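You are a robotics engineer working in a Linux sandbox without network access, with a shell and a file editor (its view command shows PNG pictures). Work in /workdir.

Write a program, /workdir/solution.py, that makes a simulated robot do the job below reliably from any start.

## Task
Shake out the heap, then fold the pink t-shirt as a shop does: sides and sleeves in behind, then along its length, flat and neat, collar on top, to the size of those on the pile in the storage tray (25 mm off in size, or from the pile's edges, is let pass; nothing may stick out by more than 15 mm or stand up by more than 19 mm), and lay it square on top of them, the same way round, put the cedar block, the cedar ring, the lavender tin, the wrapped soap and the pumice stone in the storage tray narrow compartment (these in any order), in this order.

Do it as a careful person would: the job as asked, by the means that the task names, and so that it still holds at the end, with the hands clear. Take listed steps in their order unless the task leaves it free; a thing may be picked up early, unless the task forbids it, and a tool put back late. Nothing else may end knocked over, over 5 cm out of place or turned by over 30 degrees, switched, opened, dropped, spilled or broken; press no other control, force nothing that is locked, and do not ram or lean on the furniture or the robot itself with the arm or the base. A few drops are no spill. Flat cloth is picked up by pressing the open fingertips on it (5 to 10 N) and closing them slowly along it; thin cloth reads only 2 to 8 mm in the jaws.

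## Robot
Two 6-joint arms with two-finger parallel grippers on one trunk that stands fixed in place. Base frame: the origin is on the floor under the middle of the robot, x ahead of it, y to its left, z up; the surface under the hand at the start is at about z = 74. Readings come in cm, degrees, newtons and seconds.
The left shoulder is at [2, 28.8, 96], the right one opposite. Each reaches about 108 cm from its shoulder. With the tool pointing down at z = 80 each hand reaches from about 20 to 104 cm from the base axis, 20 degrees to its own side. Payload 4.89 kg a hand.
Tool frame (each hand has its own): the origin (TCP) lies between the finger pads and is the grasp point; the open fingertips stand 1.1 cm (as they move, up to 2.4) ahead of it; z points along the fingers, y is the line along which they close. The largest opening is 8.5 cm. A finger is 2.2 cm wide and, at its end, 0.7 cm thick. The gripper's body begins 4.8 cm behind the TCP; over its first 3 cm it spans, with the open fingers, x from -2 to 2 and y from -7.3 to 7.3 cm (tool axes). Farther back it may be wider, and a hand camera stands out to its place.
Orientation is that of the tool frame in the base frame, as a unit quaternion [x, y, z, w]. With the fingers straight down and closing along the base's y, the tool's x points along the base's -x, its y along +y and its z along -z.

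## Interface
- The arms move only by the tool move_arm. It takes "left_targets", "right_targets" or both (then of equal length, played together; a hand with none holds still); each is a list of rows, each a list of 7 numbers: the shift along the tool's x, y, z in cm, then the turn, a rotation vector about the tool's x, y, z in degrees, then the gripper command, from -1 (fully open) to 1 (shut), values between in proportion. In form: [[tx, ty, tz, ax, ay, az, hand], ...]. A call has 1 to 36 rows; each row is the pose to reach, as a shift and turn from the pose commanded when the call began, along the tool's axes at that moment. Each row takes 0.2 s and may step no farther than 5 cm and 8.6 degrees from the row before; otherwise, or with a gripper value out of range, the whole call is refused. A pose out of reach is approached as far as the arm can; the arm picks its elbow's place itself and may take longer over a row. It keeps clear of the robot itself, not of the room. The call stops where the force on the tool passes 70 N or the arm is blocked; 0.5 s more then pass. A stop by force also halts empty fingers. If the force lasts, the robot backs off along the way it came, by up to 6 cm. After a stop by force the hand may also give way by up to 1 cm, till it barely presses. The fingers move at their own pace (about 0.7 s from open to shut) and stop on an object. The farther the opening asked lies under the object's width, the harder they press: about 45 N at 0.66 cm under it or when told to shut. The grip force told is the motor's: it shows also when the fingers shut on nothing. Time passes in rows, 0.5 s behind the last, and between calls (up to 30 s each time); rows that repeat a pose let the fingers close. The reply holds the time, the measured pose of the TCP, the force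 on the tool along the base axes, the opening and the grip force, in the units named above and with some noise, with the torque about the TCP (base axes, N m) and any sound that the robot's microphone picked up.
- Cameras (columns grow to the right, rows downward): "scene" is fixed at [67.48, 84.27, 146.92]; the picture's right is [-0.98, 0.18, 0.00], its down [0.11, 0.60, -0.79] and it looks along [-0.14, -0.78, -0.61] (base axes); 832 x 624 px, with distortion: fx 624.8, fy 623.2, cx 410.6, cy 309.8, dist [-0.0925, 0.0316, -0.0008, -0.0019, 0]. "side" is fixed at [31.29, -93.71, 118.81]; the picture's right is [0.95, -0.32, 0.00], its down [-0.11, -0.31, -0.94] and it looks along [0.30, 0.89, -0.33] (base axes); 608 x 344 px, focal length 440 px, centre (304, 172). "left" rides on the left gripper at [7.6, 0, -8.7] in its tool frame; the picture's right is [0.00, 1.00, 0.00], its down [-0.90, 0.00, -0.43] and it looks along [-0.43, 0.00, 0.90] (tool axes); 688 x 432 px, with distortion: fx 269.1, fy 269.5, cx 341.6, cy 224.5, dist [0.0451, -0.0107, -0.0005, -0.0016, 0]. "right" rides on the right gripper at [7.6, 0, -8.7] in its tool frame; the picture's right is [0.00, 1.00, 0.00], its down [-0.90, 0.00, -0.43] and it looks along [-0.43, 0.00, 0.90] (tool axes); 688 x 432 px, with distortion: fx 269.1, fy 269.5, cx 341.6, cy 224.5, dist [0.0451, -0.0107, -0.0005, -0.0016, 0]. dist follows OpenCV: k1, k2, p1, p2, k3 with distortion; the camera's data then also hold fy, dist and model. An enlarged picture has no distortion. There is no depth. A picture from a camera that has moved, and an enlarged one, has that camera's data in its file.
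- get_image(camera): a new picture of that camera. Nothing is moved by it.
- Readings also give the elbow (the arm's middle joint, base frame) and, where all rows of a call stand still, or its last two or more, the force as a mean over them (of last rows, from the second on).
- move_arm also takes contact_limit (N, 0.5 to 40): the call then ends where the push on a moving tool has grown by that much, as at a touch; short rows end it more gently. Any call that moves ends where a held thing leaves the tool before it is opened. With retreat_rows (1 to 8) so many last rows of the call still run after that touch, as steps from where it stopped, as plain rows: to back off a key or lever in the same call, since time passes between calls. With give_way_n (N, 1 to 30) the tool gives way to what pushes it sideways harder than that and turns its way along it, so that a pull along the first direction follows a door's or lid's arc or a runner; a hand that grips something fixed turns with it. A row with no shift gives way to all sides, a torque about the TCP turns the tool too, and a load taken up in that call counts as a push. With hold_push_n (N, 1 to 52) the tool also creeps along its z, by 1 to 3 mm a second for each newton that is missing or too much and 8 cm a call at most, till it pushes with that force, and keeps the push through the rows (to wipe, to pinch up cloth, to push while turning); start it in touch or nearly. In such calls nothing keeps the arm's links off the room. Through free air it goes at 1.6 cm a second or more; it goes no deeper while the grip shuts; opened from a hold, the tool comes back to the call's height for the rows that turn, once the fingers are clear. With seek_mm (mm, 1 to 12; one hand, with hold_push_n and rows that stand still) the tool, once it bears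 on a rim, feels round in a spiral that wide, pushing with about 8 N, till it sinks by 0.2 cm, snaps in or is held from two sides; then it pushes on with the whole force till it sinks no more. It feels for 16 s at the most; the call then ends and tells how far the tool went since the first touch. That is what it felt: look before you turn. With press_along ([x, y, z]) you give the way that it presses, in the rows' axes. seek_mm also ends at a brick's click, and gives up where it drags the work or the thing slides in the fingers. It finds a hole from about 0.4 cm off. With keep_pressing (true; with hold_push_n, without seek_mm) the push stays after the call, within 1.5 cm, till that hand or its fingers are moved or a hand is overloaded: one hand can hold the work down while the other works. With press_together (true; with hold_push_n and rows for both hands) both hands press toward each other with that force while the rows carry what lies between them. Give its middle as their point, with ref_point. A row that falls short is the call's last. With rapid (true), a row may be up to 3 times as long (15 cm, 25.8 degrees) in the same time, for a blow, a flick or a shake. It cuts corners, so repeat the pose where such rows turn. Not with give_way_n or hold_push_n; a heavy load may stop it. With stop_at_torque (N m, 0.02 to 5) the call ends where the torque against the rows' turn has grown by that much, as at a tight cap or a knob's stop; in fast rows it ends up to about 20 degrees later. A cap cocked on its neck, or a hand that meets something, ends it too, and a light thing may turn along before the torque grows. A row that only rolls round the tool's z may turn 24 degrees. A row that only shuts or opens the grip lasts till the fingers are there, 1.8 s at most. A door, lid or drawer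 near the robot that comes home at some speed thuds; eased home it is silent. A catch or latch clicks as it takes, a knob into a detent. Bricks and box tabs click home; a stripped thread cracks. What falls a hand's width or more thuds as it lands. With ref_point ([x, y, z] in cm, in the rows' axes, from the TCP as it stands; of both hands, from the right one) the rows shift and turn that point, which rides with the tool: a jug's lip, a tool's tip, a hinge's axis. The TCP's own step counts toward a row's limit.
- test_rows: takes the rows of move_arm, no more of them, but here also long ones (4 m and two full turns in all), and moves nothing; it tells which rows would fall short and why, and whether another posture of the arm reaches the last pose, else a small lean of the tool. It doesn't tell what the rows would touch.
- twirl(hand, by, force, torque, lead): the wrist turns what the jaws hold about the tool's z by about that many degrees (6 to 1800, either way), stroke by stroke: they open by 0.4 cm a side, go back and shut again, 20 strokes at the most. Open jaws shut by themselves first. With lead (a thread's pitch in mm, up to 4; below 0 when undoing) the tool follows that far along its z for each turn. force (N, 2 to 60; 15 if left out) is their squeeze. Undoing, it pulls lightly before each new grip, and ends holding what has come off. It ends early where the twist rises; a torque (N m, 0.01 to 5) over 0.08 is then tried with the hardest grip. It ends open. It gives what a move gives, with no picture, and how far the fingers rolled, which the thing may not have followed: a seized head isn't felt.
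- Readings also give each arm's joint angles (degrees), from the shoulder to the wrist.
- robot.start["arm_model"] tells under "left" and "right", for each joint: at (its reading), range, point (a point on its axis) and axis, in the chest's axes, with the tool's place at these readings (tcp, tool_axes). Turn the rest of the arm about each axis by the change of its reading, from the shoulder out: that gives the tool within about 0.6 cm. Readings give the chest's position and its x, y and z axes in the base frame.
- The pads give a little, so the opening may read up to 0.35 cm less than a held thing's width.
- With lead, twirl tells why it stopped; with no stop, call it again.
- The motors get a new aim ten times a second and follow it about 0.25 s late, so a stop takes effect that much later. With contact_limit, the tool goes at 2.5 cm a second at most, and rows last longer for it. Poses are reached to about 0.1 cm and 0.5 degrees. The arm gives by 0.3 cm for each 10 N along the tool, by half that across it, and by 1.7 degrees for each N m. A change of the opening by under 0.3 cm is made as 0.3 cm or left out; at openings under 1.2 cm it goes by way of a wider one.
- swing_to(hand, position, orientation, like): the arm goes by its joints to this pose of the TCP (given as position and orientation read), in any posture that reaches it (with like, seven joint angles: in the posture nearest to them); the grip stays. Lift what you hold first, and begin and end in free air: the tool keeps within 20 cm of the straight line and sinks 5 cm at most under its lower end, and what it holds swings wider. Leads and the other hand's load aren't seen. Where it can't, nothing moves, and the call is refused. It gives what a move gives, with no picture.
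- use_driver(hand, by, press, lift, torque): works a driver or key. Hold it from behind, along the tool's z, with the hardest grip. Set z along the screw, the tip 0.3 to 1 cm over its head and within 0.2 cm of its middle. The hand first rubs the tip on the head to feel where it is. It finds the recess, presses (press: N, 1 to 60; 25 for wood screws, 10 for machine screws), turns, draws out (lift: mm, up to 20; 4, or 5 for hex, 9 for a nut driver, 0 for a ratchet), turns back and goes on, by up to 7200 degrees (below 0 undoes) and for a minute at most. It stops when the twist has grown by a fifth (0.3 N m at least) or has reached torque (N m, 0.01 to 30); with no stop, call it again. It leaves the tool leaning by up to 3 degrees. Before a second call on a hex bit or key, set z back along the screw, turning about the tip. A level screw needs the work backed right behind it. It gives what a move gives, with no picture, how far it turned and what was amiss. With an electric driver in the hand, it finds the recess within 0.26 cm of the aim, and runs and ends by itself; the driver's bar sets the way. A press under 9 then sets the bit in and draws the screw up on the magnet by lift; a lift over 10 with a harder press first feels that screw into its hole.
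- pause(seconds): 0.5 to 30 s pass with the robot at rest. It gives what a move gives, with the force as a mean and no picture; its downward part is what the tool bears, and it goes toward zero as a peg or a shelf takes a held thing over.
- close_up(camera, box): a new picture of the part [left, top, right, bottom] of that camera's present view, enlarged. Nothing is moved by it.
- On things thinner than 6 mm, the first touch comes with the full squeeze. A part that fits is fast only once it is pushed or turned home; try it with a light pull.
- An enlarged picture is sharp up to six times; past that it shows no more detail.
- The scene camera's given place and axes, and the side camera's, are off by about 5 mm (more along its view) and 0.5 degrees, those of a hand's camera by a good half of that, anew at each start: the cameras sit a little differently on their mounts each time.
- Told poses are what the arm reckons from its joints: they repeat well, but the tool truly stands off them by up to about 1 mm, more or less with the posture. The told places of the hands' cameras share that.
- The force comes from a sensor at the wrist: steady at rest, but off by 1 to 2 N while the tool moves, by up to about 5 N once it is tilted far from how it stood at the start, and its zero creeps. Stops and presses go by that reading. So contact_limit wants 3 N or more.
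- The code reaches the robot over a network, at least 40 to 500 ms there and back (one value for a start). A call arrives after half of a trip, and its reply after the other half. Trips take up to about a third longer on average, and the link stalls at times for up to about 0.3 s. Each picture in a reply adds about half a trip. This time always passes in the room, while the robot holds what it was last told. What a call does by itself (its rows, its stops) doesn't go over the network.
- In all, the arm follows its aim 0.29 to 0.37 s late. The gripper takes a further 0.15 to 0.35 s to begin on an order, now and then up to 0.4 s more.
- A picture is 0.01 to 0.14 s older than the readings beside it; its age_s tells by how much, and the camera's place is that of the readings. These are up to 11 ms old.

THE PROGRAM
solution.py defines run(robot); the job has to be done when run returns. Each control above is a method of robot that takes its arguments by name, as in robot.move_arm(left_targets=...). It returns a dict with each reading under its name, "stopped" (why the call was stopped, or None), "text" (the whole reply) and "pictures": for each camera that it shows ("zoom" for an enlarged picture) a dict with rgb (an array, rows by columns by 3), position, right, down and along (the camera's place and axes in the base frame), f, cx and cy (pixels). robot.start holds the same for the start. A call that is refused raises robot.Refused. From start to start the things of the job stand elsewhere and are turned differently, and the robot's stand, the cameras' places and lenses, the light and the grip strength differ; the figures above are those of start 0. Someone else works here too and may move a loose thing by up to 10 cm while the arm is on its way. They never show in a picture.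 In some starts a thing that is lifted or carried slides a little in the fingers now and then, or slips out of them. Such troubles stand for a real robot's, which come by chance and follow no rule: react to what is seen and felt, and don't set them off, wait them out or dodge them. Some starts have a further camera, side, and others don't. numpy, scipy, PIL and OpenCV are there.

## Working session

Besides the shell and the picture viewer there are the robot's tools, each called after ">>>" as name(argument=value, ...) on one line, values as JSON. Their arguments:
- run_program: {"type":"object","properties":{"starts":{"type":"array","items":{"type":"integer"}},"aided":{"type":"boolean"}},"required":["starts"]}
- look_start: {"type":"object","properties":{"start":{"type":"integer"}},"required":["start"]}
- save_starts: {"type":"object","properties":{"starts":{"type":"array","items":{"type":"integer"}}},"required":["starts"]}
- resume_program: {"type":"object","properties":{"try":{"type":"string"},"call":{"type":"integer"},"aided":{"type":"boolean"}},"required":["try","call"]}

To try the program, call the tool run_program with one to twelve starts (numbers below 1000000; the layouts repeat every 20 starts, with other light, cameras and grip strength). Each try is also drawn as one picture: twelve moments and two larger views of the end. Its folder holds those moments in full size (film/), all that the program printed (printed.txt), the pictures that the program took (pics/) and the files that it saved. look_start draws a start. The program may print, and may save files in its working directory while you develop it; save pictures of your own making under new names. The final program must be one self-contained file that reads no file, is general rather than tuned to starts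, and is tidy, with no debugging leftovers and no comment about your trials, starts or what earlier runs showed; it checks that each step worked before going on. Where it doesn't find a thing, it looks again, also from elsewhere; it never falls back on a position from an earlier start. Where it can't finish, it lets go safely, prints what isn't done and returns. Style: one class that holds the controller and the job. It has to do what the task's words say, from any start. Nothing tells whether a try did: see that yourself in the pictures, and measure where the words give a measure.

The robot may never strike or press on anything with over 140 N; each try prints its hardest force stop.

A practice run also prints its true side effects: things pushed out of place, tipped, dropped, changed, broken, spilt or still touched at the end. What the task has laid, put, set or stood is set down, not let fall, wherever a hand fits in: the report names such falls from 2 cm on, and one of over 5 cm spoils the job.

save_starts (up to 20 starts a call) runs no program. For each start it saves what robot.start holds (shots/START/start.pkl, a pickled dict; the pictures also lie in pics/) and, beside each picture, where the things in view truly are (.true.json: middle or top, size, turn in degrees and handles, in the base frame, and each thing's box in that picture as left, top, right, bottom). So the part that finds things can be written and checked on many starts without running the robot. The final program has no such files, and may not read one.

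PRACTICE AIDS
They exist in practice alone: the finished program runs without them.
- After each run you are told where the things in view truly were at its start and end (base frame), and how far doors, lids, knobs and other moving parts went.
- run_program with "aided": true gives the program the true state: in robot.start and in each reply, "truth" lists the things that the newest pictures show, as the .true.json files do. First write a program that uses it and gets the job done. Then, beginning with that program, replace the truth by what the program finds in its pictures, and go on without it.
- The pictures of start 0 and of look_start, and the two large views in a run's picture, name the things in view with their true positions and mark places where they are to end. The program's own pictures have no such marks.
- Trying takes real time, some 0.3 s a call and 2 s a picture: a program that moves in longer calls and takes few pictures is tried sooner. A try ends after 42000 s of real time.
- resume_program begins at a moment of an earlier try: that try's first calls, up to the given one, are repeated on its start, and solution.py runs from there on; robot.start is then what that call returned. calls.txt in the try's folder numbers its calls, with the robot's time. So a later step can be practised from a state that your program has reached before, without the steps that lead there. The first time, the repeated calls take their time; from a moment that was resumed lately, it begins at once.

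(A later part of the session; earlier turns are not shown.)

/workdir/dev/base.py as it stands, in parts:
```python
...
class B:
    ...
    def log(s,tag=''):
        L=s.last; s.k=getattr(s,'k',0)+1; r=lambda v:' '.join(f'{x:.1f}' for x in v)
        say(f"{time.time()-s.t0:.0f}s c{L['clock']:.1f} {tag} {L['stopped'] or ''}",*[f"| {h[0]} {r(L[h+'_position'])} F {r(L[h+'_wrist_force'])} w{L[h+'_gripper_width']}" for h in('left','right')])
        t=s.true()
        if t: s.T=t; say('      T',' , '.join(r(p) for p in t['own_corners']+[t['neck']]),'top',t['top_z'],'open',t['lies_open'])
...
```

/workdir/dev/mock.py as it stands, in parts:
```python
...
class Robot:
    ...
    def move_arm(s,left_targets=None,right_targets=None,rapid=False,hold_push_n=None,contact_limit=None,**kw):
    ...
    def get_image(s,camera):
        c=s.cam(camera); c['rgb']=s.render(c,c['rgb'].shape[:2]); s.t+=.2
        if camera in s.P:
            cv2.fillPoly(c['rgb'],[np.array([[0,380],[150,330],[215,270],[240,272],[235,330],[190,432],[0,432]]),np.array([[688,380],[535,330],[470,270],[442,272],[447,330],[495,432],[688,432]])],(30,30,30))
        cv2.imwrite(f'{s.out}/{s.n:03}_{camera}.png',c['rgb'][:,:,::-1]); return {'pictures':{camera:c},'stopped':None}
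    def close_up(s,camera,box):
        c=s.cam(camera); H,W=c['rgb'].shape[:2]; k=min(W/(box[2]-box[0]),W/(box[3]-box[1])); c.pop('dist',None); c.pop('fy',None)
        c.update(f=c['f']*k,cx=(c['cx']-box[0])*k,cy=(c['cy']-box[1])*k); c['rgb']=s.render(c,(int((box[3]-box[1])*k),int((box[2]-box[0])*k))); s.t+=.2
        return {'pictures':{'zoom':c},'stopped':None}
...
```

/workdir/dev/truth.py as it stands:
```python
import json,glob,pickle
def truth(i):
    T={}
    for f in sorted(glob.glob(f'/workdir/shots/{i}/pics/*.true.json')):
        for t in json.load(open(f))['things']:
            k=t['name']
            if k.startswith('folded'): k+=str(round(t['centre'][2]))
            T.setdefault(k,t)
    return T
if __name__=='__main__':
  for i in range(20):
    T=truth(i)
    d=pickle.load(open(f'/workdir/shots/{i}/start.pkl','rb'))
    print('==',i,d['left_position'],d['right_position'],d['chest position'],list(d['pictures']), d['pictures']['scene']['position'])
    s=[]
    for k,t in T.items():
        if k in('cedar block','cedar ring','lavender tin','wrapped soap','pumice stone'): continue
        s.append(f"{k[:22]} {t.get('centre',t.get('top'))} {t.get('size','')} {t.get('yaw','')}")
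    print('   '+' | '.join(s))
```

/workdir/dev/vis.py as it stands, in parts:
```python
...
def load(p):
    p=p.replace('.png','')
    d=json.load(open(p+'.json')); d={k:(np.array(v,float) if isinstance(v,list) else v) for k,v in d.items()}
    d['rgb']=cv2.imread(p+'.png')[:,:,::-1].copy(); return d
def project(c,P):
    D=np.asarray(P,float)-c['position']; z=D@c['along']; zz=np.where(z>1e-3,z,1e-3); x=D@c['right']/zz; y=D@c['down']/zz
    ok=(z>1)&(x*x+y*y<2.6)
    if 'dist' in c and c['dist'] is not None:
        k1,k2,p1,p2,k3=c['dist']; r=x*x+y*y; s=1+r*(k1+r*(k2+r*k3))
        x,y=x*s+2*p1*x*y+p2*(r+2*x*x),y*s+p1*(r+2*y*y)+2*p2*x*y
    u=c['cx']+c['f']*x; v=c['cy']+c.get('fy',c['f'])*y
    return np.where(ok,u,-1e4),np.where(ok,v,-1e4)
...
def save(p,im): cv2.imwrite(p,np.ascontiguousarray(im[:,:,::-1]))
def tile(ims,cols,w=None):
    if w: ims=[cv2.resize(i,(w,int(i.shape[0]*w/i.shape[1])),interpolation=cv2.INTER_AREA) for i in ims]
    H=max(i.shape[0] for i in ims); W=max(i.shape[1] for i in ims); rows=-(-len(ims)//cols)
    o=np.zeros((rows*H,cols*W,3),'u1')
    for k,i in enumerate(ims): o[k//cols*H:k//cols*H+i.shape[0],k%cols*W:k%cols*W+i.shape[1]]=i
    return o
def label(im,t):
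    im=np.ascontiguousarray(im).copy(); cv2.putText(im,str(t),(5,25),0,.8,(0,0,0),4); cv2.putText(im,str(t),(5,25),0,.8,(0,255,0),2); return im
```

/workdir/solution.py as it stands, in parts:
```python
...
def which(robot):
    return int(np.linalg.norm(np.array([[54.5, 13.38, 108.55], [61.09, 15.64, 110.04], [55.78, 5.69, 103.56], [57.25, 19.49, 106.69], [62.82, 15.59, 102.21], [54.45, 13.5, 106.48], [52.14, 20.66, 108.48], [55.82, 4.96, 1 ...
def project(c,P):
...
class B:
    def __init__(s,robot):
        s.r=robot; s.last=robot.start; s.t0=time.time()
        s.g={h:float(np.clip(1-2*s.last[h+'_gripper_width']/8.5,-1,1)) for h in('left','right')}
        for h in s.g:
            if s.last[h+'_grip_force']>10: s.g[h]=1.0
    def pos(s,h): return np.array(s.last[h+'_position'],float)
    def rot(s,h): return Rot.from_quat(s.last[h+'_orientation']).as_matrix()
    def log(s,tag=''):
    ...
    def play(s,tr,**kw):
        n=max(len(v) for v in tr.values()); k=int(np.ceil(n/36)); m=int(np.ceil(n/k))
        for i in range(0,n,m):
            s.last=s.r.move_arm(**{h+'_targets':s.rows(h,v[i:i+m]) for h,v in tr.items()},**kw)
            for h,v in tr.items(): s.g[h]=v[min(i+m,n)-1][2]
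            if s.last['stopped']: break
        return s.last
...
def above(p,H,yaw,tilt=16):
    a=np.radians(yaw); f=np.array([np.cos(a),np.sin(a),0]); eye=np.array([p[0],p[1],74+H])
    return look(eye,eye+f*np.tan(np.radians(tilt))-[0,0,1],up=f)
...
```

View /workdir/runs/005_start0/film.png

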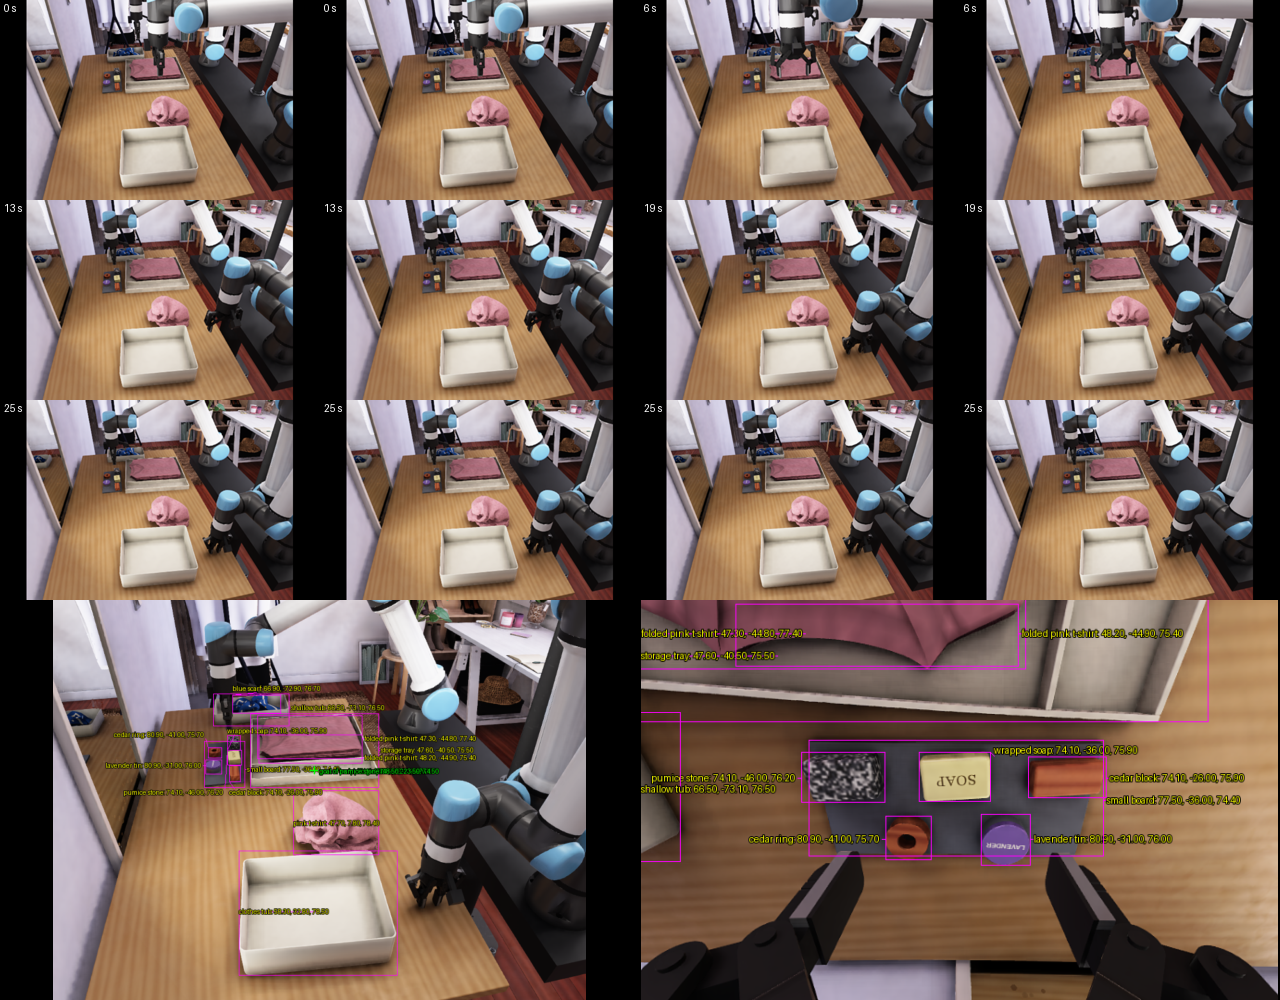

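```bash
cd /workdir
ls runs/005_start1/pics | grep png | tr '\n' ' '; cat > /tmp/t1.py <<'E'
import sys,pickle,glob; sys.path.insert(0,'dev')
from vis import *
L=sorted(glob.glob('runs/005_start1/pics/*.png'))[4:]
save('dev/o.png',tile([label(cv2.resize(load(p)['rgb'],(480,301),interpolation=cv2.INTER_AREA),p[-14:-4]) for p in L],4))
E
python3 /tmp/t1.py
```

```text
000_left.png 000_right.png 000_scene.png 000_side.png 002_left.png 003_right.png 005_left.png 006_right.png 009_left.png 010_right.png 011_zoom.png 013_left.png 014_right.png 015_zoom.png 017_left.png 018_right.png 019_zoom.png 022_right.png 
```

View /workdir/dev/o.png

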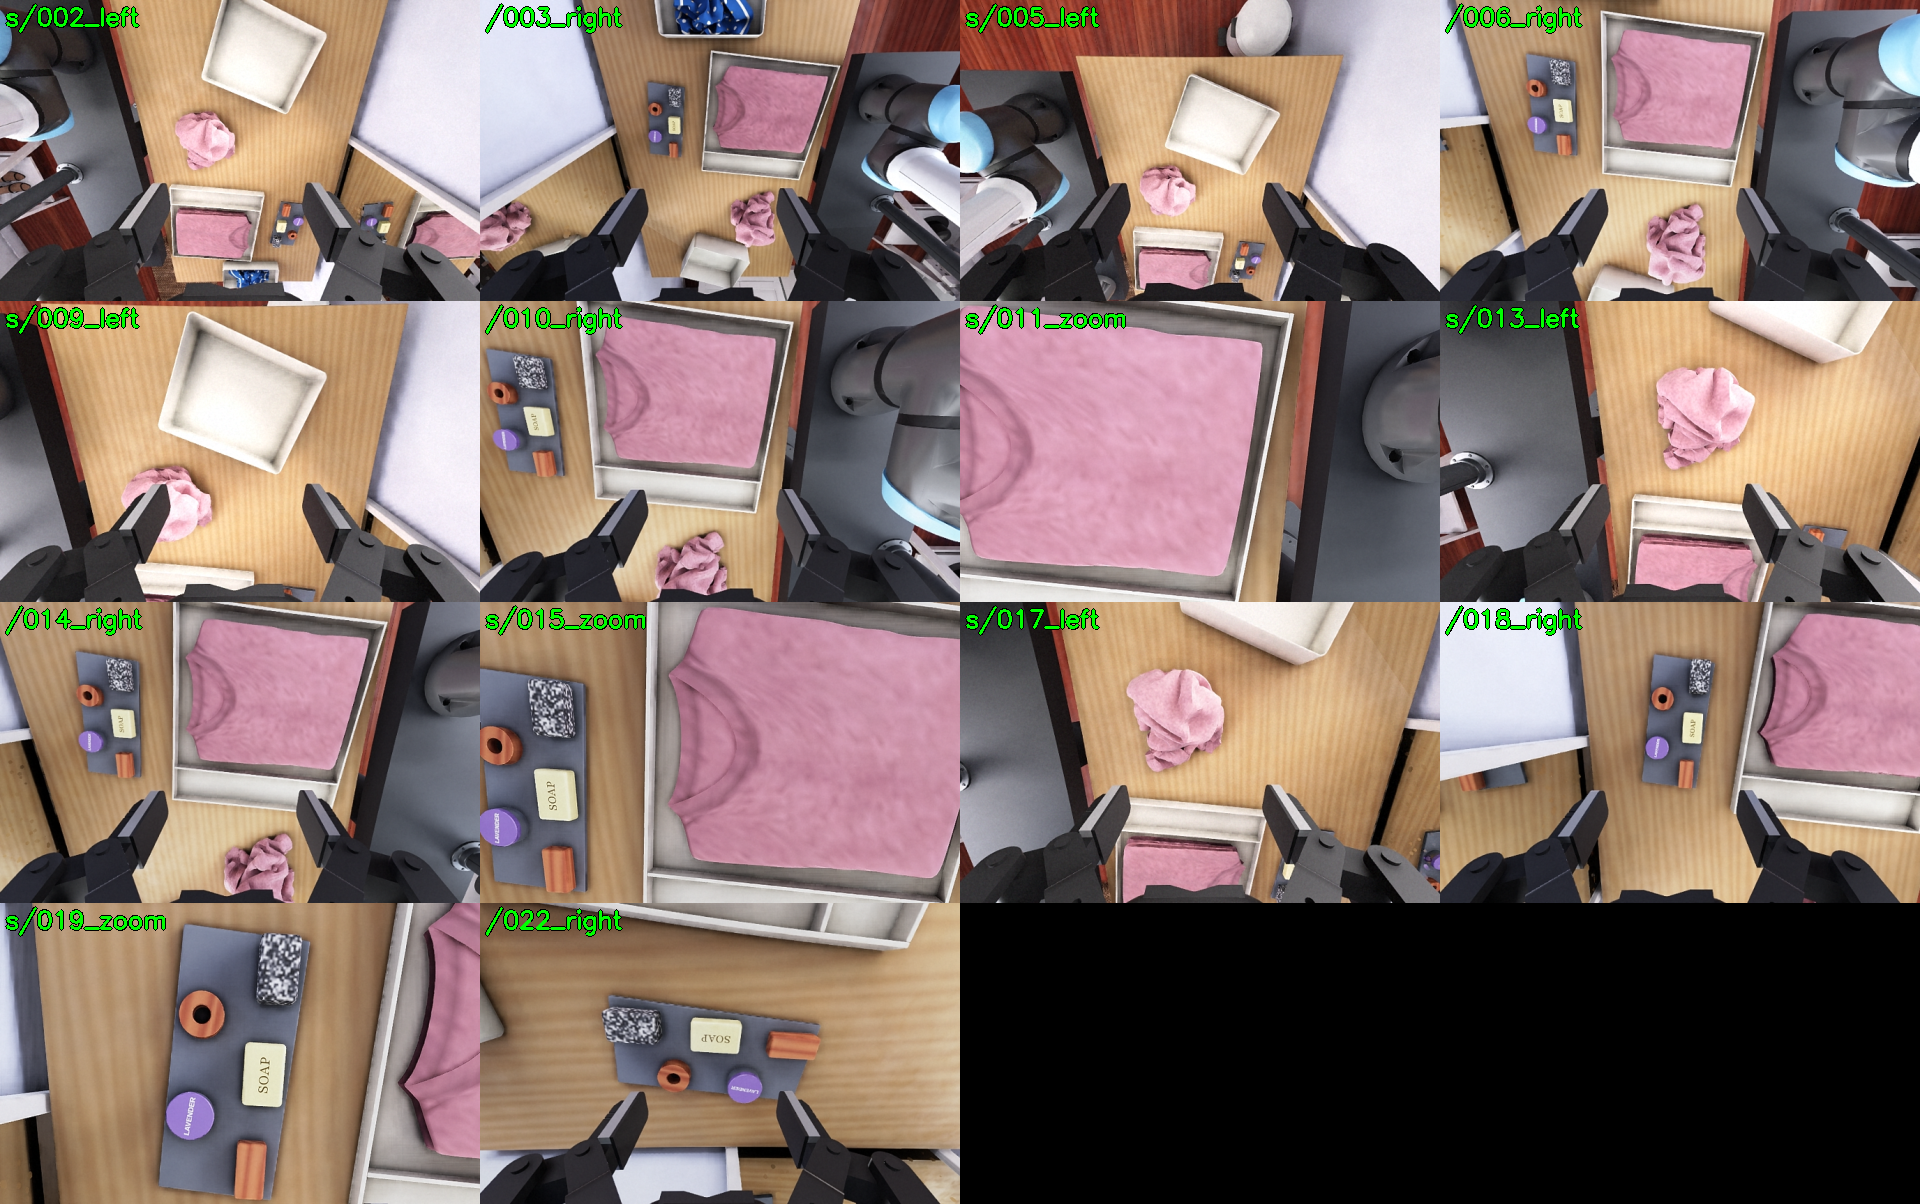

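```bash
cd /workdir; cat > dev/surv.py <<'E'
import sys,glob,re; sys.path.insert(0,'/workdir/dev')
from vis import *
from truth import truth
TABLE=[(23,55),(18,60),(28,50),(28,60),(28,50),(23,55),(28,60),(23,45),(28,50),(28,60),(23,55),(23,60),(28,50),(23,50),(23,65),(28,65),(23,65),(23,55),(28,60),(23,45)]
NAMES='AL AR BL BR CL CR CZ DL DR DZ EL ER EZ FR'.split()
def surveys():
    for d in sorted(glob.glob('/workdir/runs/00[56]_*')):
        i=int(d.split('start')[1]); L=sorted(glob.glob(d+'/pics/*.png')); L=[p for p in L if '/000_' not in p]
        yield i,truth(i%20),{n:load(p) for n,p in zip(NAMES,L)}
E
cat > /tmp/t1.py <<'E'
import sys; sys.path.insert(0,'dev')
from surv import *
def samp(c,t,f=.35,z=None):
    a=np.radians(t['yaw']); U,V=np.meshgrid(np.linspace(-f,f,15)*t['size'][0],np.linspace(-f,f,15)*t['size'][1])
    P=np.stack([t['centre'][0]+U*np.cos(a)-V*np.sin(a),t['centre'][1]+U*np.sin(a)+V*np.cos(a),U*0+(z or t['foot_top_z'][1])],-1)
    u,v=project(c,P); g=np.log(cv2.GaussianBlur(c['rgb'].astype('f4'),(0,0),1)+3); s=cv2.remap(g,u.astype('f4'),v.astype('f4'),1).reshape(-1,3)
    F=np.c_[s[:,0]-s[:,1],s[:,2]-s[:,1],s[:,1]]; return np.percentile(F,[10,50,90],axis=0)
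R={}
for i,T,P in surveys():
    if 'ER' not in P: continue
    b=T['small board']; x0,y1=TABLE[i%20]
    S={k:samp(P['ER'],T[k]) for k in['cedar block','cedar ring','lavender tin','wrapped soap','pumice stone']}
    S['board']=samp(P['ER'],dict(b,size=[27,1.5]),.45); S['wood']=samp(P['ER'],dict(centre=[x0+70,b['centre'][1]+20],size=[12,12],yaw=0),z=74)
    S['woodL']=samp(P['AL'],dict(centre=[x0+6,y1-30],size=[12,60],yaw=0),z=74)
    S['tub']=samp(P['CL'],T['clothes tub'],.47); S['pile']=samp(P['BR'],T['folded pink t-shirt77'],.45)
    t=T['storage tray narrow compartment']; S['comp']=samp(P['BR'],dict(t,centre=t['top']),.5,76)
    S['heap']=samp(P['DL'],dict(centre=T['pink t-shirt']['centre'],size=[16,16],yaw=0),.45,82)
    for k,v in S.items(): R.setdefault(k,[]).append(v)
for k,v in R.items():
    v=np.array(v); print(f'{k:14}',' | '.join(f"{n} lo {v[:,0,j].min():.2f} med {v[:,1,j].min():.2f}..{v[:,1,j].max():.2f} hi {v[:,2,j].max():.2f}" for j,n in enumerate('uvg')))
print((np.array(R['wrapped soap'])[:,1]-np.array(R['wood'])[:,1]).round(2))
ims=[]
for i,T,P in surveys():
    if 'EZ' in P: ims.append(label(cv2.resize(P['EZ']['rgb'],(400,311),interpolation=cv2.INTER_AREA),i))
save('dev/o.png',tile(ims,5))
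E
python3 /tmp/t1.py
```

```text
Traceback (most recent call last):
  File "/tmp/t1.py", line 11, in <module>
    b=T['small board']; x0,y1=TABLE[i%20]
      ~^^^^^^^^^^^^^^^
KeyError: 'small board'
```

View /workdir/dev/o.png

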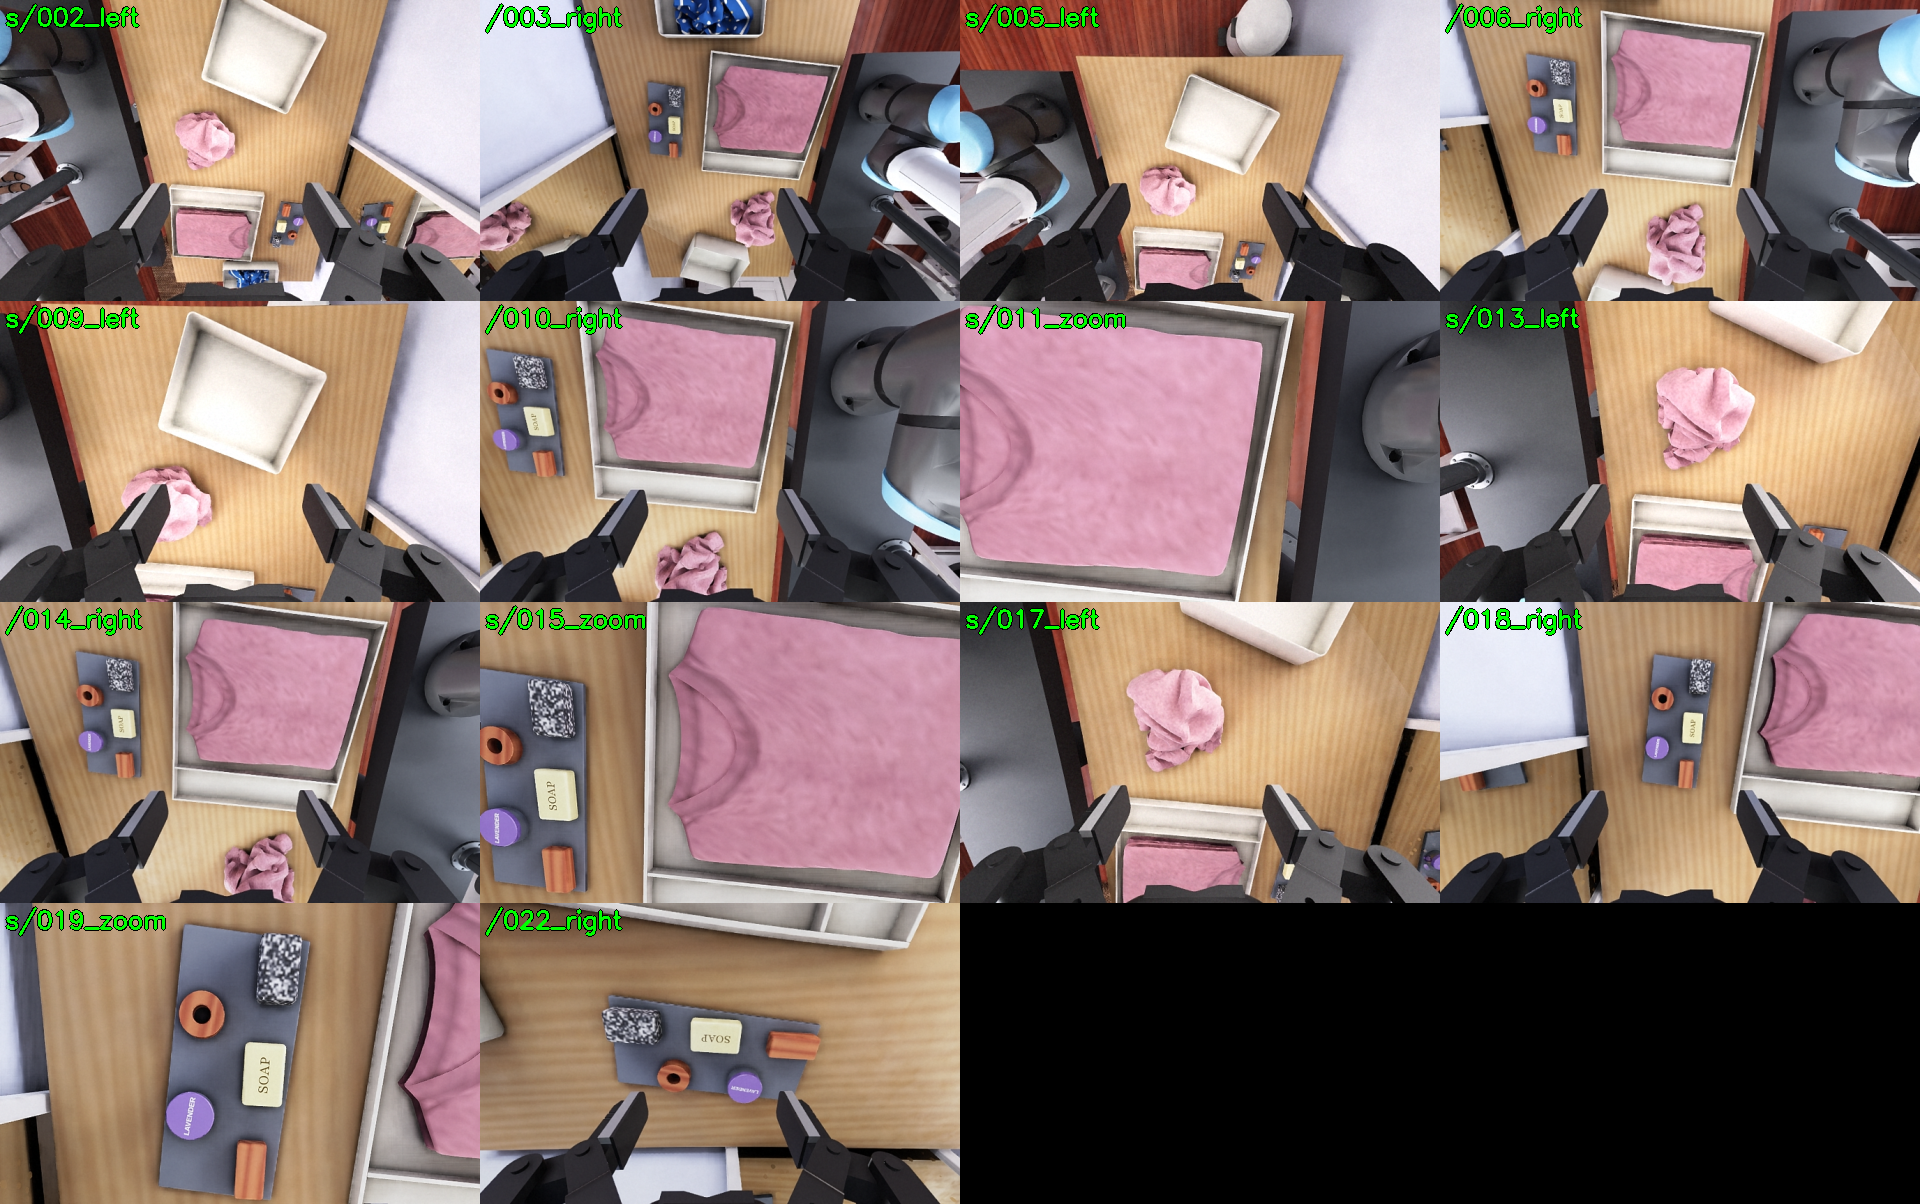

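```bash
cd /workdir; sed -i "s/b=T\['small board'\];/b=T.get('small board') or dict(T['wrapped soap'],centre=[T['wrapped soap']['centre'][0]+3.4,T['wrapped soap']['centre'][1],0],foot_top_z=[74,74.8]);/; s/S\['tub'\]=samp(P\['CL'\],T\['clothes tub'\],.47)/S['tub']=samp(P['CL'],dict(centre=P['CL']['position'],size=[20,20],yaw=0),.47,80)/" /tmp/t1.py; python3 /tmp/t1.py
```

```text
cedar block    u lo 0.41 med 0.45..0.63 hi 0.70 | v lo -0.41 med -0.40..-0.30 hi -0.13 | g lo 3.88 med 4.06..4.92 hi 5.05
cedar ring     u lo 0.42 med 0.49..0.72 hi 0.83 | v lo -0.43 med -0.39..-0.26 hi -0.06 | g lo 2.06 med 3.93..4.80 hi 5.03
lavender tin   u lo 0.06 med 0.18..0.34 hi 0.36 | v lo 0.19 med 0.42..0.67 hi 0.71 | g lo 4.07 med 4.11..4.98 hi 5.28
wrapped soap   u lo -0.05 med -0.04..0.10 hi 0.13 | v lo -0.42 med -0.35..-0.18 hi -0.12 | g lo 4.88 med 5.02..5.55 hi 5.55
pumice stone   u lo -0.08 med -0.06..0.10 hi 0.12 | v lo 0.01 med 0.02..0.11 hi 0.14 | g lo 3.88 med 4.23..5.01 hi 5.31
board          u lo -0.11 med -0.09..0.10 hi 0.11 | v lo 0.06 med 0.07..0.19 hi 0.24 | g lo 3.36 med 3.61..4.48 hi 4.65
wood           u lo -0.08 med 0.09..0.34 hi 0.37 | v lo -0.43 med -0.39..-0.07 hi 0.12 | g lo 3.03 med 4.26..4.98 hi 5.04
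woodL          u lo 0.13 med 0.15..0.28 hi 0.30 | v lo -0.44 med -0.40..-0.25 hi -0.23 | g lo 4.52 med 4.68..5.37 hi 5.42
tub            u lo -0.01 med -0.00..0.08 hi 0.11 | v lo -0.12 med -0.09..-0.00 hi 0.01 | g lo 4.78 med 5.01..5.51 hi 5.55
pile           u lo 0.17 med 0.27..0.53 hi 0.57 | v lo 0.05 med 0.09..0.20 hi 0.22 | g lo 4.15 med 4.36..5.28 hi 5.35
comp           u lo -0.06 med -0.04..0.11 hi 0.17 | v lo -0.12 med -0.09..-0.02 hi -0.01 | g lo 4.46 med 4.83..5.43 hi 5.53
heap           u lo 0.14 med 0.22..0.41 hi 0.48 | v lo 0.01 med 0.03..0.14 hi 0.17 | g lo 4.25 med 4.58..5.30 hi 5.41
[[-0.23  0.04  0.67]
 [-0.2   0.12  0.49]
 [-0.21 -0.09  0.78]
 [-0.23  0.11  0.66]
 [-0.21  0.    0.76]
 [-0.13 -0.18  0.69]
 [-0.24  0.17  0.57]
 [-0.21  0.03  0.7 ]
 [-0.22  0.08  0.67]]
```

```bash
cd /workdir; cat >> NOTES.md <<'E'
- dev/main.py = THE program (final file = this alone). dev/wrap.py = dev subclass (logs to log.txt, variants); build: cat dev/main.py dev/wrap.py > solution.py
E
cat > dev/main.py <<'E'
"""Shake out a t-shirt, fold it, lay it on the pile, and put five small things in the tray.

Lengths are in cm and angles in degrees, in the base frame. A hand's pose is a pair: the point where
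its shut fingertips are, and the rotation matrix of its tool frame. A place on the table is x, y, yaw.
A step that does not work raises RuntimeError.
"""
import cv2
import numpy as np
from scipy.ndimage import binary_fill_holes, map_coordinates
from scipy.optimize import minimize
from scipy.spatial.transform import Rotation

SIDE = {"left": 1, "right": -1}
OTHER = {"left": "right", "right": "left"}
INWARD = {"left": -90.0, "right": 90.0}  # the yaw at which a hand's camera looks toward the other hand
OPEN, SHUT = 8.5, 0.0
FINGERTIP = 2.5  # from the TCP to the shut fingertips
CAMERA = np.array([7.6, 0.0, -8.7 - FINGERTIP])  # from the fingertips to the hand's camera, in tool axes
SWIFT, STEADY, GENTLE = 8.0, 4.4, 1.5  # cm a row

TABLE = 74.0
TUB_SIZE, TUB_RIM = (23.2, 29.0), TABLE + 9.0
TRAY_SIZE, TRAY_RIM, TRAY_FLOOR = (41.0, 43.0), TABLE + 3.0, TABLE + 0.5
COMPARTMENT_SIZE, COMPARTMENT_OFFSET = (39.8, 7.8), 17.0
PILE_TOP = TABLE + 4.4
BOARD_TOP = TABLE + 0.8
THINGS = {  # colour, length, width, height
    "cedar block": ("cedar", 6.0, 3.0, 2.2),
    "wrapped soap": ("cream", 6.2, 4.0, 2.2),
    "pumice stone": ("speckled", 6.0, 3.8, 2.8),
    "cedar ring": ("cedar", 4.3, 4.3, 1.8),
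    "lavender tin": ("purple", 4.8, 4.8, 2.4),
}

# One half of the flat shirt: from the hem toward the collar, and outward from the centre line.
HEM, HEM_CORNER, ARMPIT = (0.0, 0.0), (0.0, 24.0), (38.0, 23.7)
CUFF, SLEEVE_TIP, SHOULDER = (35.0, 28.5), (46.0, 37.0), (58.0, 21.2)
NECK, COLLAR_TIP, COLLAR_BEND, NAPE = (63.5, 9.4), (64.5, 8.0), (62.8, 4.5), (62.2, 0.0)


class ShirtJob:
    """The controller of the two arms, and the job that they do."""

    sleeve_hold = (51.0, 27.0)
    tuck_lift, tuck_drag, tuck_lean, tuck_allowance = 21.0, 3.0, 30.0, 0.0
    ridge_opening = 5.0

    def __init__(self, robot):
        self.robot = robot
        self.readings = robot.start
        self.opening = {hand: OPEN for hand in SIDE}
        self.holding = set()
        self.near = self.far = self.left_edge = None
        self.tray = self.pile = self.pile_size = None
        self.tub = self.tub_home = None

    # ---------------------------------------------------------------- geometry

    @staticmethod
    def heading(angle):
        return np.array([np.cos(np.radians(angle)), np.sin(np.radians(angle))])

    @staticmethod
    def bearing(vector):
        return float(np.degrees(np.arctan2(vector[1], vector[0])))

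    @staticmethod
    def wrap(angle, period, around=0.0):
        return (angle - around + period / 2) % period - period / 2 + around

    def to_world(self, place, points):
        c, s = self.heading(place[2])
        return np.asarray(points, float) @ [[c, s], [-s, c]] + place[:2]

    def to_local(self, place, points):
        c, s = self.heading(place[2])
        return (np.asarray(points, float)[..., :2] - place[:2]) @ [[c, -s], [s, c]]

    @staticmethod
    def grid(xs, ys, cell=0.25):
        return np.stack(np.meshgrid(np.arange(*xs, cell), np.arange(*ys, cell), indexing="ij"), -1)

    def within(self, place, size, points, margin=0.0):
        return (np.abs(self.to_local(place, points)) < np.divide(size, 2) + margin).all(-1)

    @property
    def tray_edge(self):
        corners = [(TRAY_SIZE[0] / 2 * end, TRAY_SIZE[1] / 2) for end in (1, -1)]
        return self.to_world(self.tray, corners)[:, 1].max()

    @property
    def middle(self):
        """The y of the middle of the free table between the tray and the left edge."""
        return (self.tray_edge + self.left_edge) / 2

    # ---------------------------------------------------------------- moving

    @staticmethod
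    def shortfall(hand, tip, turn):
        """How far a pose lies beyond (above 0) or inside (below 0) the arm's easy reach, and the arm's bearing."""
        wrist = tip - turn[:, 2] * (24.2 + FINGERTIP) - [6.0, 42.0 * SIDE[hand], 96.0]
        radius = max(np.hypot(*wrist[:2]), 13.5)
        angle = np.arctan2(wrist[1], wrist[0]) + SIDE[hand] * np.arcsin(13.4 / radius)
        ahead = np.array([np.cos(angle), np.sin(angle), 0.0])
        link = np.cross(turn[:, 2], [-ahead[1], ahead[0], 0.0])
        joint = wrist - 10.0 * link / max(np.linalg.norm(link), 1e-6)
        out = joint @ ahead
        return max(np.hypot(out, joint[2]) - 79.5, 0.0) + min(out - 16.0, 0.0), ahead[:2]

    def pose(self, hand, xy, z, yaw=None, lean=(0.0, 0.0), level=False):
        """Fingers down, or leaning toward lean, and leaning further as far as the arm needs to get there.

        With level, that further lean keeps both fingertips at the same height."""
        yaw = INWARD[hand] if yaw is None else yaw
        tip = np.array([xy[0], xy[1], z], float)
        upright = Rotation.from_euler("yz", [180.0, yaw], degrees=True)
        lean = np.array(lean, float)
        while True:
            turn = (Rotation.from_rotvec([lean[1], -lean[0], 0.0], degrees=True) * upright).as_matrix()
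            short, way = self.shortfall(hand, tip, turn)
            if short == 0 or np.linalg.norm(lean) > (35 if level else 88):
                return tip, turn
            if level:
                way = self.heading(yaw) * np.copysign(1.0, way @ self.heading(yaw))
            further = lean + 1.5 * np.sign(short) * way
            other = (Rotation.from_rotvec([further[1], -further[0], 0.0], degrees=True) * upright).as_matrix()
            if abs(self.shortfall(hand, tip, other)[0]) >= abs(short):
                return tip, turn
            lean = further

    def now(self, hand):
        turn = Rotation.from_quat(self.readings[hand + "_orientation"]).as_matrix()
        return np.array(self.readings[hand + "_position"]) + FINGERTIP * turn[:, 2], turn

    def shifted(self, hand, shift, pose=None):
        tip, turn = pose or self.now(hand)
        return tip + shift, turn

    def width(self, hand):
        return self.readings[hand + "_gripper_width"]

    def move(self, *legs, may_stop=False, **options):
        """Go through legs. Each gives poses by hand, and may give openings ("open"), "pace" and least "rows"."""
        hands = [h for h in SIDE if any(h in leg or h in leg.get("open", ()) for leg in legs)]
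        tracks = {hand: [(*self.now(hand), self.opening[hand])] for hand in hands}
        for leg in legs:
            pace, count, changes = leg.get("pace", STEADY), leg.get("rows", 1), {}
            for hand in hands:
                tip, turn, opening = tracks[hand][-1]
                goal = leg.get(hand, (tip, turn))
                spin = Rotation.from_matrix(turn.T @ goal[1]).as_rotvec(degrees=True)
                changes[hand] = goal[0] - tip, spin, leg.get("open", {}).get(hand, opening) - opening
                count = max(count, np.linalg.norm(goal[0] - tip) / pace, np.linalg.norm(spin) / max(1.9 * pace, 6.0))
            for hand, (shift, spin, widening) in changes.items():
                tip, turn, opening = tracks[hand][-1]
                for part in np.linspace(0, 1, int(np.ceil(count)) + 1)[1:]:
                    partly = Rotation.from_rotvec(spin * part, degrees=True).as_matrix()
                    tracks[hand].append((tip + shift * part, turn @ partly, opening + widening * part))
        total = len(tracks[hands[0]]) - 1
        for chunk in np.array_split(np.arange(1, total + 1), int(np.ceil(total / 36))):
            self.send({hand: [track[i] for i in chunk] for hand, track in tracks.items()}, options)
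            if any(self.width(hand) < 0.1 for hand in self.holding):
                raise RuntimeError("what the hand held has slipped out of its fingers")
            if self.readings["stopped"]:
                if may_stop:
                    return True
                raise RuntimeError(f"the arm was stopped ({self.readings['stopped']})")
        return False

    def send(self, tracks, options):
        targets, rapid = {}, False
        for hand, track in tracks.items():
            start, frame = self.now(hand)
            shifts = np.array([(tip - start - FINGERTIP * (turn - frame)[:, 2]) @ frame for tip, turn, _ in track])
            turns = Rotation.from_matrix([np.eye(3)] + [frame.T @ turn for _, turn, _ in track])
            grips = [np.clip(1 - 2 * opening / OPEN, -1, 1) for _, _, opening in track]
            rapid |= np.linalg.norm(np.diff(shifts, axis=0, prepend=0), axis=1).max() > 4.95
            rapid |= np.degrees((turns[:-1].inv() * turns[1:]).magnitude()).max() > 8.5
            targets[hand + "_targets"] = np.column_stack([shifts, turns[1:].as_rotvec(degrees=True), grips]).tolist()
            self.opening[hand] = track[-1][2]
        if rapid:
            options = dict(options, rapid=True)
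        try:
            self.readings = self.robot.move_arm(**targets, **options)
        except self.robot.Refused as refusal:
            raise RuntimeError(f"a move was refused ({refusal})") from refusal

    def travel(self, **poses):
        """Take empty hands through free air, opening them on the way."""
        self.move({**poses, "pace": SWIFT, "open": {hand: OPEN for hand in poses}}, {})

    def rest(self, hand):
        """A pose on the hand's own side, clear of the work."""
        return self.pose(hand, (48.0, self.middle + 45.0 * SIDE[hand]), TABLE + 42)

    # ---------------------------------------------------------------- seeing

    def camera_over(self, hand, xy, height, yaw=None, back=0.0):
        """The pose that puts the hand's camera over xy, the fingers leaning back by so many degrees."""
        yaw = INWARD[hand] if yaw is None else yaw
        eye = np.array([xy[0], xy[1], TABLE + height])
        pose = self.pose(hand, xy, eye[2] - 11, yaw, -back * self.heading(yaw))
        for _ in range(2):
            tip = eye - pose[1] @ CAMERA
            pose = self.pose(hand, tip, tip[2], yaw, -back * self.heading(yaw))
        return pose

    @staticmethod
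    def develop(picture):
        """Add each pixel's redness, blueness and brightness, with the colour cast taken out by the table's wood."""
        picture = {key: np.asarray(value) for key, value in picture.items() if value is not None}
        red, green, blue = cv2.split(np.log(cv2.GaussianBlur(picture["rgb"].astype("f4"), (0, 0), 0.8) + 3))
        redness, blueness = red - green, blue - green
        wood = (blueness < -0.2) & (redness > 0.08) & (redness < 0.42)
        if wood.mean() > 0.03:
            redness -= np.median(redness[wood]) - 0.24
        return dict(picture, tones=cv2.merge([redness, blueness, green]))

    def photo(self, hand):
        return self.develop(self.robot.get_image(camera=hand)["pictures"][hand])

    def enlarged(self, hand, picture, points, z):
        """A closer picture of the part of this one that shows these points."""
        u, v, _ = self.project(picture, np.asarray(points), z)
        rows, columns = picture["rgb"].shape[:2]
        box = np.clip([u.min(), v.min(), u.max(), v.max()], 0, [columns, rows, columns, rows])
        if min(box[2:] - box[:2]) < 20:
            return picture
        return self.develop(self.robot.close_up(camera=hand, box=[int(edge) for edge in box])["pictures"]["zoom"])

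    @staticmethod
    def project(picture, points, z):
        """Pixels of points at height z, and which of them are in view and not behind the open fingers."""
        rays = np.concatenate([points, np.broadcast_to(z, points.shape[:-1])[..., None]], -1) - picture["position"]
        depth = np.maximum(rays @ picture["along"], 1e-3)
        x, y = np.clip(rays @ picture["right"] / depth, -2, 2), np.clip(rays @ picture["down"] / depth, -2, 2)
        clear = (y < 0.11) | ((np.abs(x) < 0.31) & (y < 0.57))
        if "dist" in picture:
            k1, k2, p1, p2, k3 = picture["dist"]
            r = x * x + y * y
            scale = 1 + r * (k1 + r * (k2 + r * k3))
            x, y = (x * scale + 2 * p1 * x * y + p2 * (r + 2 * x * x),
                    y * scale + 2 * p2 * x * y + p1 * (r + 2 * y * y))
        u, v = picture["cx"] + picture["f"] * x, picture["cy"] + picture.get("fy", picture["f"]) * y
        rows, columns = picture["rgb"].shape[:2]
        return u.astype("f4"), v.astype("f4"), clear & (u >= 0) & (v >= 0) & (u <= columns - 1) & (v <= rows - 1)

    def tones(self, pictures, points, z):
        """The colours at a grid of points, each from the nearest camera that sees it; NaN where none does."""
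        tones = np.full(points.shape[:2] + (3,), np.nan, "f4")
        nearest = np.full(points.shape[:2], np.inf)
        for picture in pictures:
            u, v, seen = self.project(picture, points, z)
            distance = np.linalg.norm(points - picture["position"][:2], axis=-1)
            better = seen & (distance < nearest)
            tones[better] = cv2.remap(picture["tones"], u, v, cv2.INTER_LINEAR)[better]
            nearest[better] = distance[better]
        return tones

    @staticmethod
    def coloured(tones, colour):
        red, blue, light = np.moveaxis(tones, -1, 0)
        if colour == "speckled":
            light = np.nan_to_num(light)
            fine = np.abs(light - cv2.GaussianBlur(light, (0, 0), 3))
            return (cv2.GaussianBlur(fine, (0, 0), 2.5) > 0.11) & (np.abs(red) < 0.17) & (np.abs(blue - 0.05) < 0.17)
        return {
            "wood": (blue < -0.17) & (red > 0.1) & (red < 0.45) & (light > 3.6),
            "pale": (np.abs(red - 0.03) < 0.14) & (blue > -0.17) & (blue < 0.1) & (light > 4.2),
            "pink": (red > 0.16) & (blue > -0.05) & (blue < 0.9 * red) & (red - 2 * blue < 0.7) & (light > 3.2),
            "pinkish": (blue > -0.11) & (blue < 0.3) & (light > 3.2) & ((red > 0.1) | (light > 5.42)),
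            "cedar": (red > 0.42) & (blue < -0.1) & (red < 1.0),
            "cream": (red < 0.14) & (blue < -0.12) & (light > 4.6),
            "purple": (blue > 0.3) & (red > 0.03),
            "slate": (np.abs(red) < 0.15) & (blue > 0.03) & (light < 4.8),
        }[colour]

    @staticmethod
    def patches(mask, smooth=3, close=3):
        """The connected parts of a mask, largest first, without specks or holes."""
        mask = cv2.morphologyEx(mask.astype("u1"), cv2.MORPH_CLOSE, np.ones((close, close), "u1"))
        round_brush = cv2.getStructuringElement(cv2.MORPH_ELLIPSE, (smooth, smooth))
        _, labels, stats, _ = cv2.connectedComponentsWithStats(cv2.morphologyEx(mask, cv2.MORPH_OPEN, round_brush))
        return [binary_fill_holes(labels == 1 + i) for i in np.argsort(-stats[1:, cv2.CC_STAT_AREA])[:12]]

    def box_around(self, points, around=0.0):
        """The place and size of the smallest rectangle round points, its yaw within 45 degrees of around."""
        centre, size, angle = cv2.minAreaRect(points.astype("f4"))
        yaw = self.wrap(angle, 90, around)
        return np.array([*centre, yaw]), np.array(size[::-1] if round((yaw - angle) / 90) % 2 else size)

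    @staticmethod
    def outline(*lines):
        """Points on and beside lines that have the inside on their left, each with its distance outside."""
        marks = []
        for line in lines:
            for start, end in zip(np.array(line[:-1]), np.array(line[1:])):
                length = np.linalg.norm(end - start)
                outward = np.array([end[1] - start[1], start[0] - end[0]]) / length
                count = max(1, round(length / 2.5))
                for part in (np.arange(count) + 0.5) / count:
                    marks += [(*(start + (end - start) * part + outward * off), off) for off in (-1.0, 0.0, 1.0)]
        return np.array(marks)

    def fit(self, mask, points, outline, guess, shift, turn):
        """The place near guess where an outline lies best on the mask's edge, and each mark's miss there."""
        origin, cell = points[0, 0], points[1, 0, 0] - points[0, 0, 0]
        outside, inside = (cv2.distanceTransform(m.astype("u1"), cv2.DIST_L2, 5) for m in (~mask, mask))
        distance = np.where(mask, 0.5 - inside, outside - 0.5) * cell

        def misses(place, offsets=0.0, order=1):
            cells = (self.to_world(place, outline[:, :2]) + offsets - origin) / cell
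            return map_coordinates(distance, np.moveaxis(cells, -1, 0), order=order, mode="nearest") - outline[:, 2]

        steps = np.linspace(-shift, shift, 2 * int(np.ceil(shift / 1.5)) + 1)
        offsets = np.stack(np.meshgrid(steps, steps), -1).reshape(-1, 1, 2)
        trials = []
        for yaw in guess[2] + np.linspace(-turn, turn, 2 * int(np.ceil(turn / 4)) + 1):
            costs = np.minimum(np.abs(misses(np.array([*guess[:2], yaw]), offsets, 0)), 3.0).mean(1)
            trials.append((costs.min(), *(guess[:2] + offsets[costs.argmin(), 0]), yaw))
        start = np.array(min(trials)[1:])
        simplex = start + np.vstack([np.zeros(3), np.diag([1.0, 1.0, 2.0])])
        best = minimize(lambda place: np.minimum(np.abs(misses(place)), 1.5).mean(), start, method="Nelder-Mead",
                        options={"initial_simplex": simplex, "xatol": 0.03, "fatol": 1e-3}).x
        return best, misses(best)

    def fit_box(self, mask, points, size, guess, shift, turn):
        corners = np.array([(-1, -1), (1, -1), (1, 1), (-1, 1), (-1, -1)]) * size / 2
        place, misses = self.fit(mask, points, self.outline(corners), guess, shift, turn)
        return place if np.mean(np.abs(misses) < 0.8) > 0.5 else None

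    def relief(self, pictures, points, levels, window):
        """Heights from two pictures: at each point the level where they agree best, and how well they do."""
        scores = []
        for z in levels:
            first, second = (self.tones([picture], points, z)[..., 2] for picture in pictures)
            both = np.isfinite(first + second)
            first, second = (np.where(both, view, 4.5) for view in (first, second))
            first, second = (view - cv2.GaussianBlur(view, (0, 0), window / 2) for view in (first, second))
            common, one, two = (cv2.GaussianBlur(product, (0, 0), window / 2)
                                for product in (first * second, first * first, second * second))
            scores.append(both * common / np.sqrt(one * two + 1e-10))
        return np.asarray(levels)[np.argmax(scores, 0)], np.max(scores, 0)

    # ---------------------------------------------------------------- the table, the tray and the tub

    def survey(self):
        """Find the table's edges, the pile with its tray, and the tub."""
        points, pictures = self.grid((5, 125), (-100, 85), 0.5), []
        for left, right, x in ((52, -42, 55), (32, -56, 55), (60, -28, 62)):
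            self.travel(left=self.pose("left", (x, left), TABLE + 56), right=self.pose("right", (x, right), TABLE + 56))
            pictures += [self.photo(hand) for hand in SIDE]
            if len(pictures) > 2 and self.read_survey(pictures, points):
                self.find_tray()
                return
        raise RuntimeError("the table and the pile in its tray are not found")

    def read_survey(self, pictures, points):
        tops = self.patches(self.coloured(self.tones(pictures, points, TABLE), "wood"), smooth=5, close=1)
        if not tops:
            return False
        top = points[tops[0]]
        self.near, self.far = np.percentile(top[top[:, 1] > 0, 0], [0.3, 99.7])
        self.left_edge = np.percentile(top[:, 1], 99.9)
        over_table = (points[..., 0] > self.near) & (points[..., 0] < self.far) & (points[..., 1] < self.left_edge)
        for patch in self.patches(self.coloured(self.tones(pictures, points, PILE_TOP), "pink") & over_table):
            place, size = self.box_around(points[patch])
            if 800 < size.prod() < 1500 and patch.sum() * 0.25 > 0.83 * size.prod():
                self.pile = place
                break
        else:
            return False
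        beside_tray = over_table & (points[..., 1] > self.pile[1] + 38)
        pale = self.patches(self.coloured(self.tones(pictures, points, TUB_RIM), "pale") & beside_tray, smooth=15)
        if pale and pale[0].sum() * 0.25 > 0.5 * np.prod(TUB_SIZE):
            self.tub = np.array([*points[pale[0]].mean(0), 90.0])
        return True

    def find_tray(self):
        """Measure the pile and the tray from above."""
        for height in (56, 62, 50):
            self.travel(right=self.camera_over("right", self.pile[:2] + [0, 2], height, back=9.5))
            picture = self.photo("right")
            points = self.grid(self.pile[0] + np.array([-36, 36]), self.pile[1] + np.array([-32, 40]), 0.2)
            tones = self.tones([picture], points, PILE_TOP)
            piles = self.patches(self.coloured(tones, "pink") & (points[..., 1] < self.pile[1] + 26), smooth=5)
            if not piles:
                continue
            self.pile, self.pile_size = self.box_around(points[piles[0]])
            tones = self.tones([picture], points, TRAY_RIM)
            guess = np.array([*self.to_world(self.pile, (0, 4.3)), self.pile[2]])
            not_wood = self.coloured(tones, "pale") | self.within(guess, TRAY_SIZE, points, -3.5)
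            tray = self.fit_box(self.patches(not_wood, smooth=1)[0], points, TRAY_SIZE, guess, 4, 4)
            if tray is not None and abs(picture["position"][:2] - self.pile[:2]).max() < 6:
                self.tray = tray
                return
        raise RuntimeError("the storage tray is not found")

    def find_tub(self):
        for height in (50, 58, 44):
            self.travel(left=self.camera_over("left", self.tub[:2], height, back=9.5))
            picture = self.photo("left")
            points = self.grid(self.tub[0] + np.array([-34, 34]), self.tub[1] + np.array([-34, 34]))
            pale = self.coloured(self.tones([picture], points, TUB_RIM), "pale")
            pale &= (points[..., 0] < self.far + 1) & (points[..., 1] > self.tray_edge + 2)
            for patch in self.patches(pale, smooth=15)[:1]:
                guess = np.array([*points[patch].mean(0), self.tub[2]])
                tub = self.fit_box(patch, points, TUB_SIZE, guess, 4, 88)
                self.tub = guess if tub is None else tub
                if tub is not None and np.linalg.norm(tub[:2] - picture["position"][:2]) < 5:
                    return
        raise RuntimeError("the clothes tub is not found")

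    def move_tub(self, goal):
        """Carry the tub to a place by the middle of a long side of its rim, just clear of the table."""
        rim = (TUB_SIZE[0] / 2 - 0.2, 0.0)
        for _ in range(4):
            self.find_tub()
            if np.linalg.norm(self.tub[:2] - goal[:2]) < 2.0 and abs(self.wrap(self.tub[2] - goal[2], 180)) < 6:
                return
            start = np.array([*self.tub[:2], self.wrap(self.tub[2], 180, 125)])
            end = np.array([*goal[:2], self.wrap(goal[2], 180, 125)])

            def at(place, z):
                return self.pose("left", self.to_world(place, rim), z, place[2] - 90, level=True)

            grasp = TUB_RIM - 5.0
            self.move({"left": at(start, TUB_RIM + 6), "open": {"left": 4.5}, "pace": SWIFT}, {})
            try:
                self.move({"left": at(start, grasp)}, contact_limit=12)
                self.move({"open": {"left": SHUT}})
                self.holding.add("left")
                self.move({"left": at(start, grasp + 2.5), "pace": 1.0}, {"left": at(end, grasp + 2.5), "pace": 2.5},
                          {"left": at(end, grasp + 0.1), "pace": 0.6})
                self.tub = end
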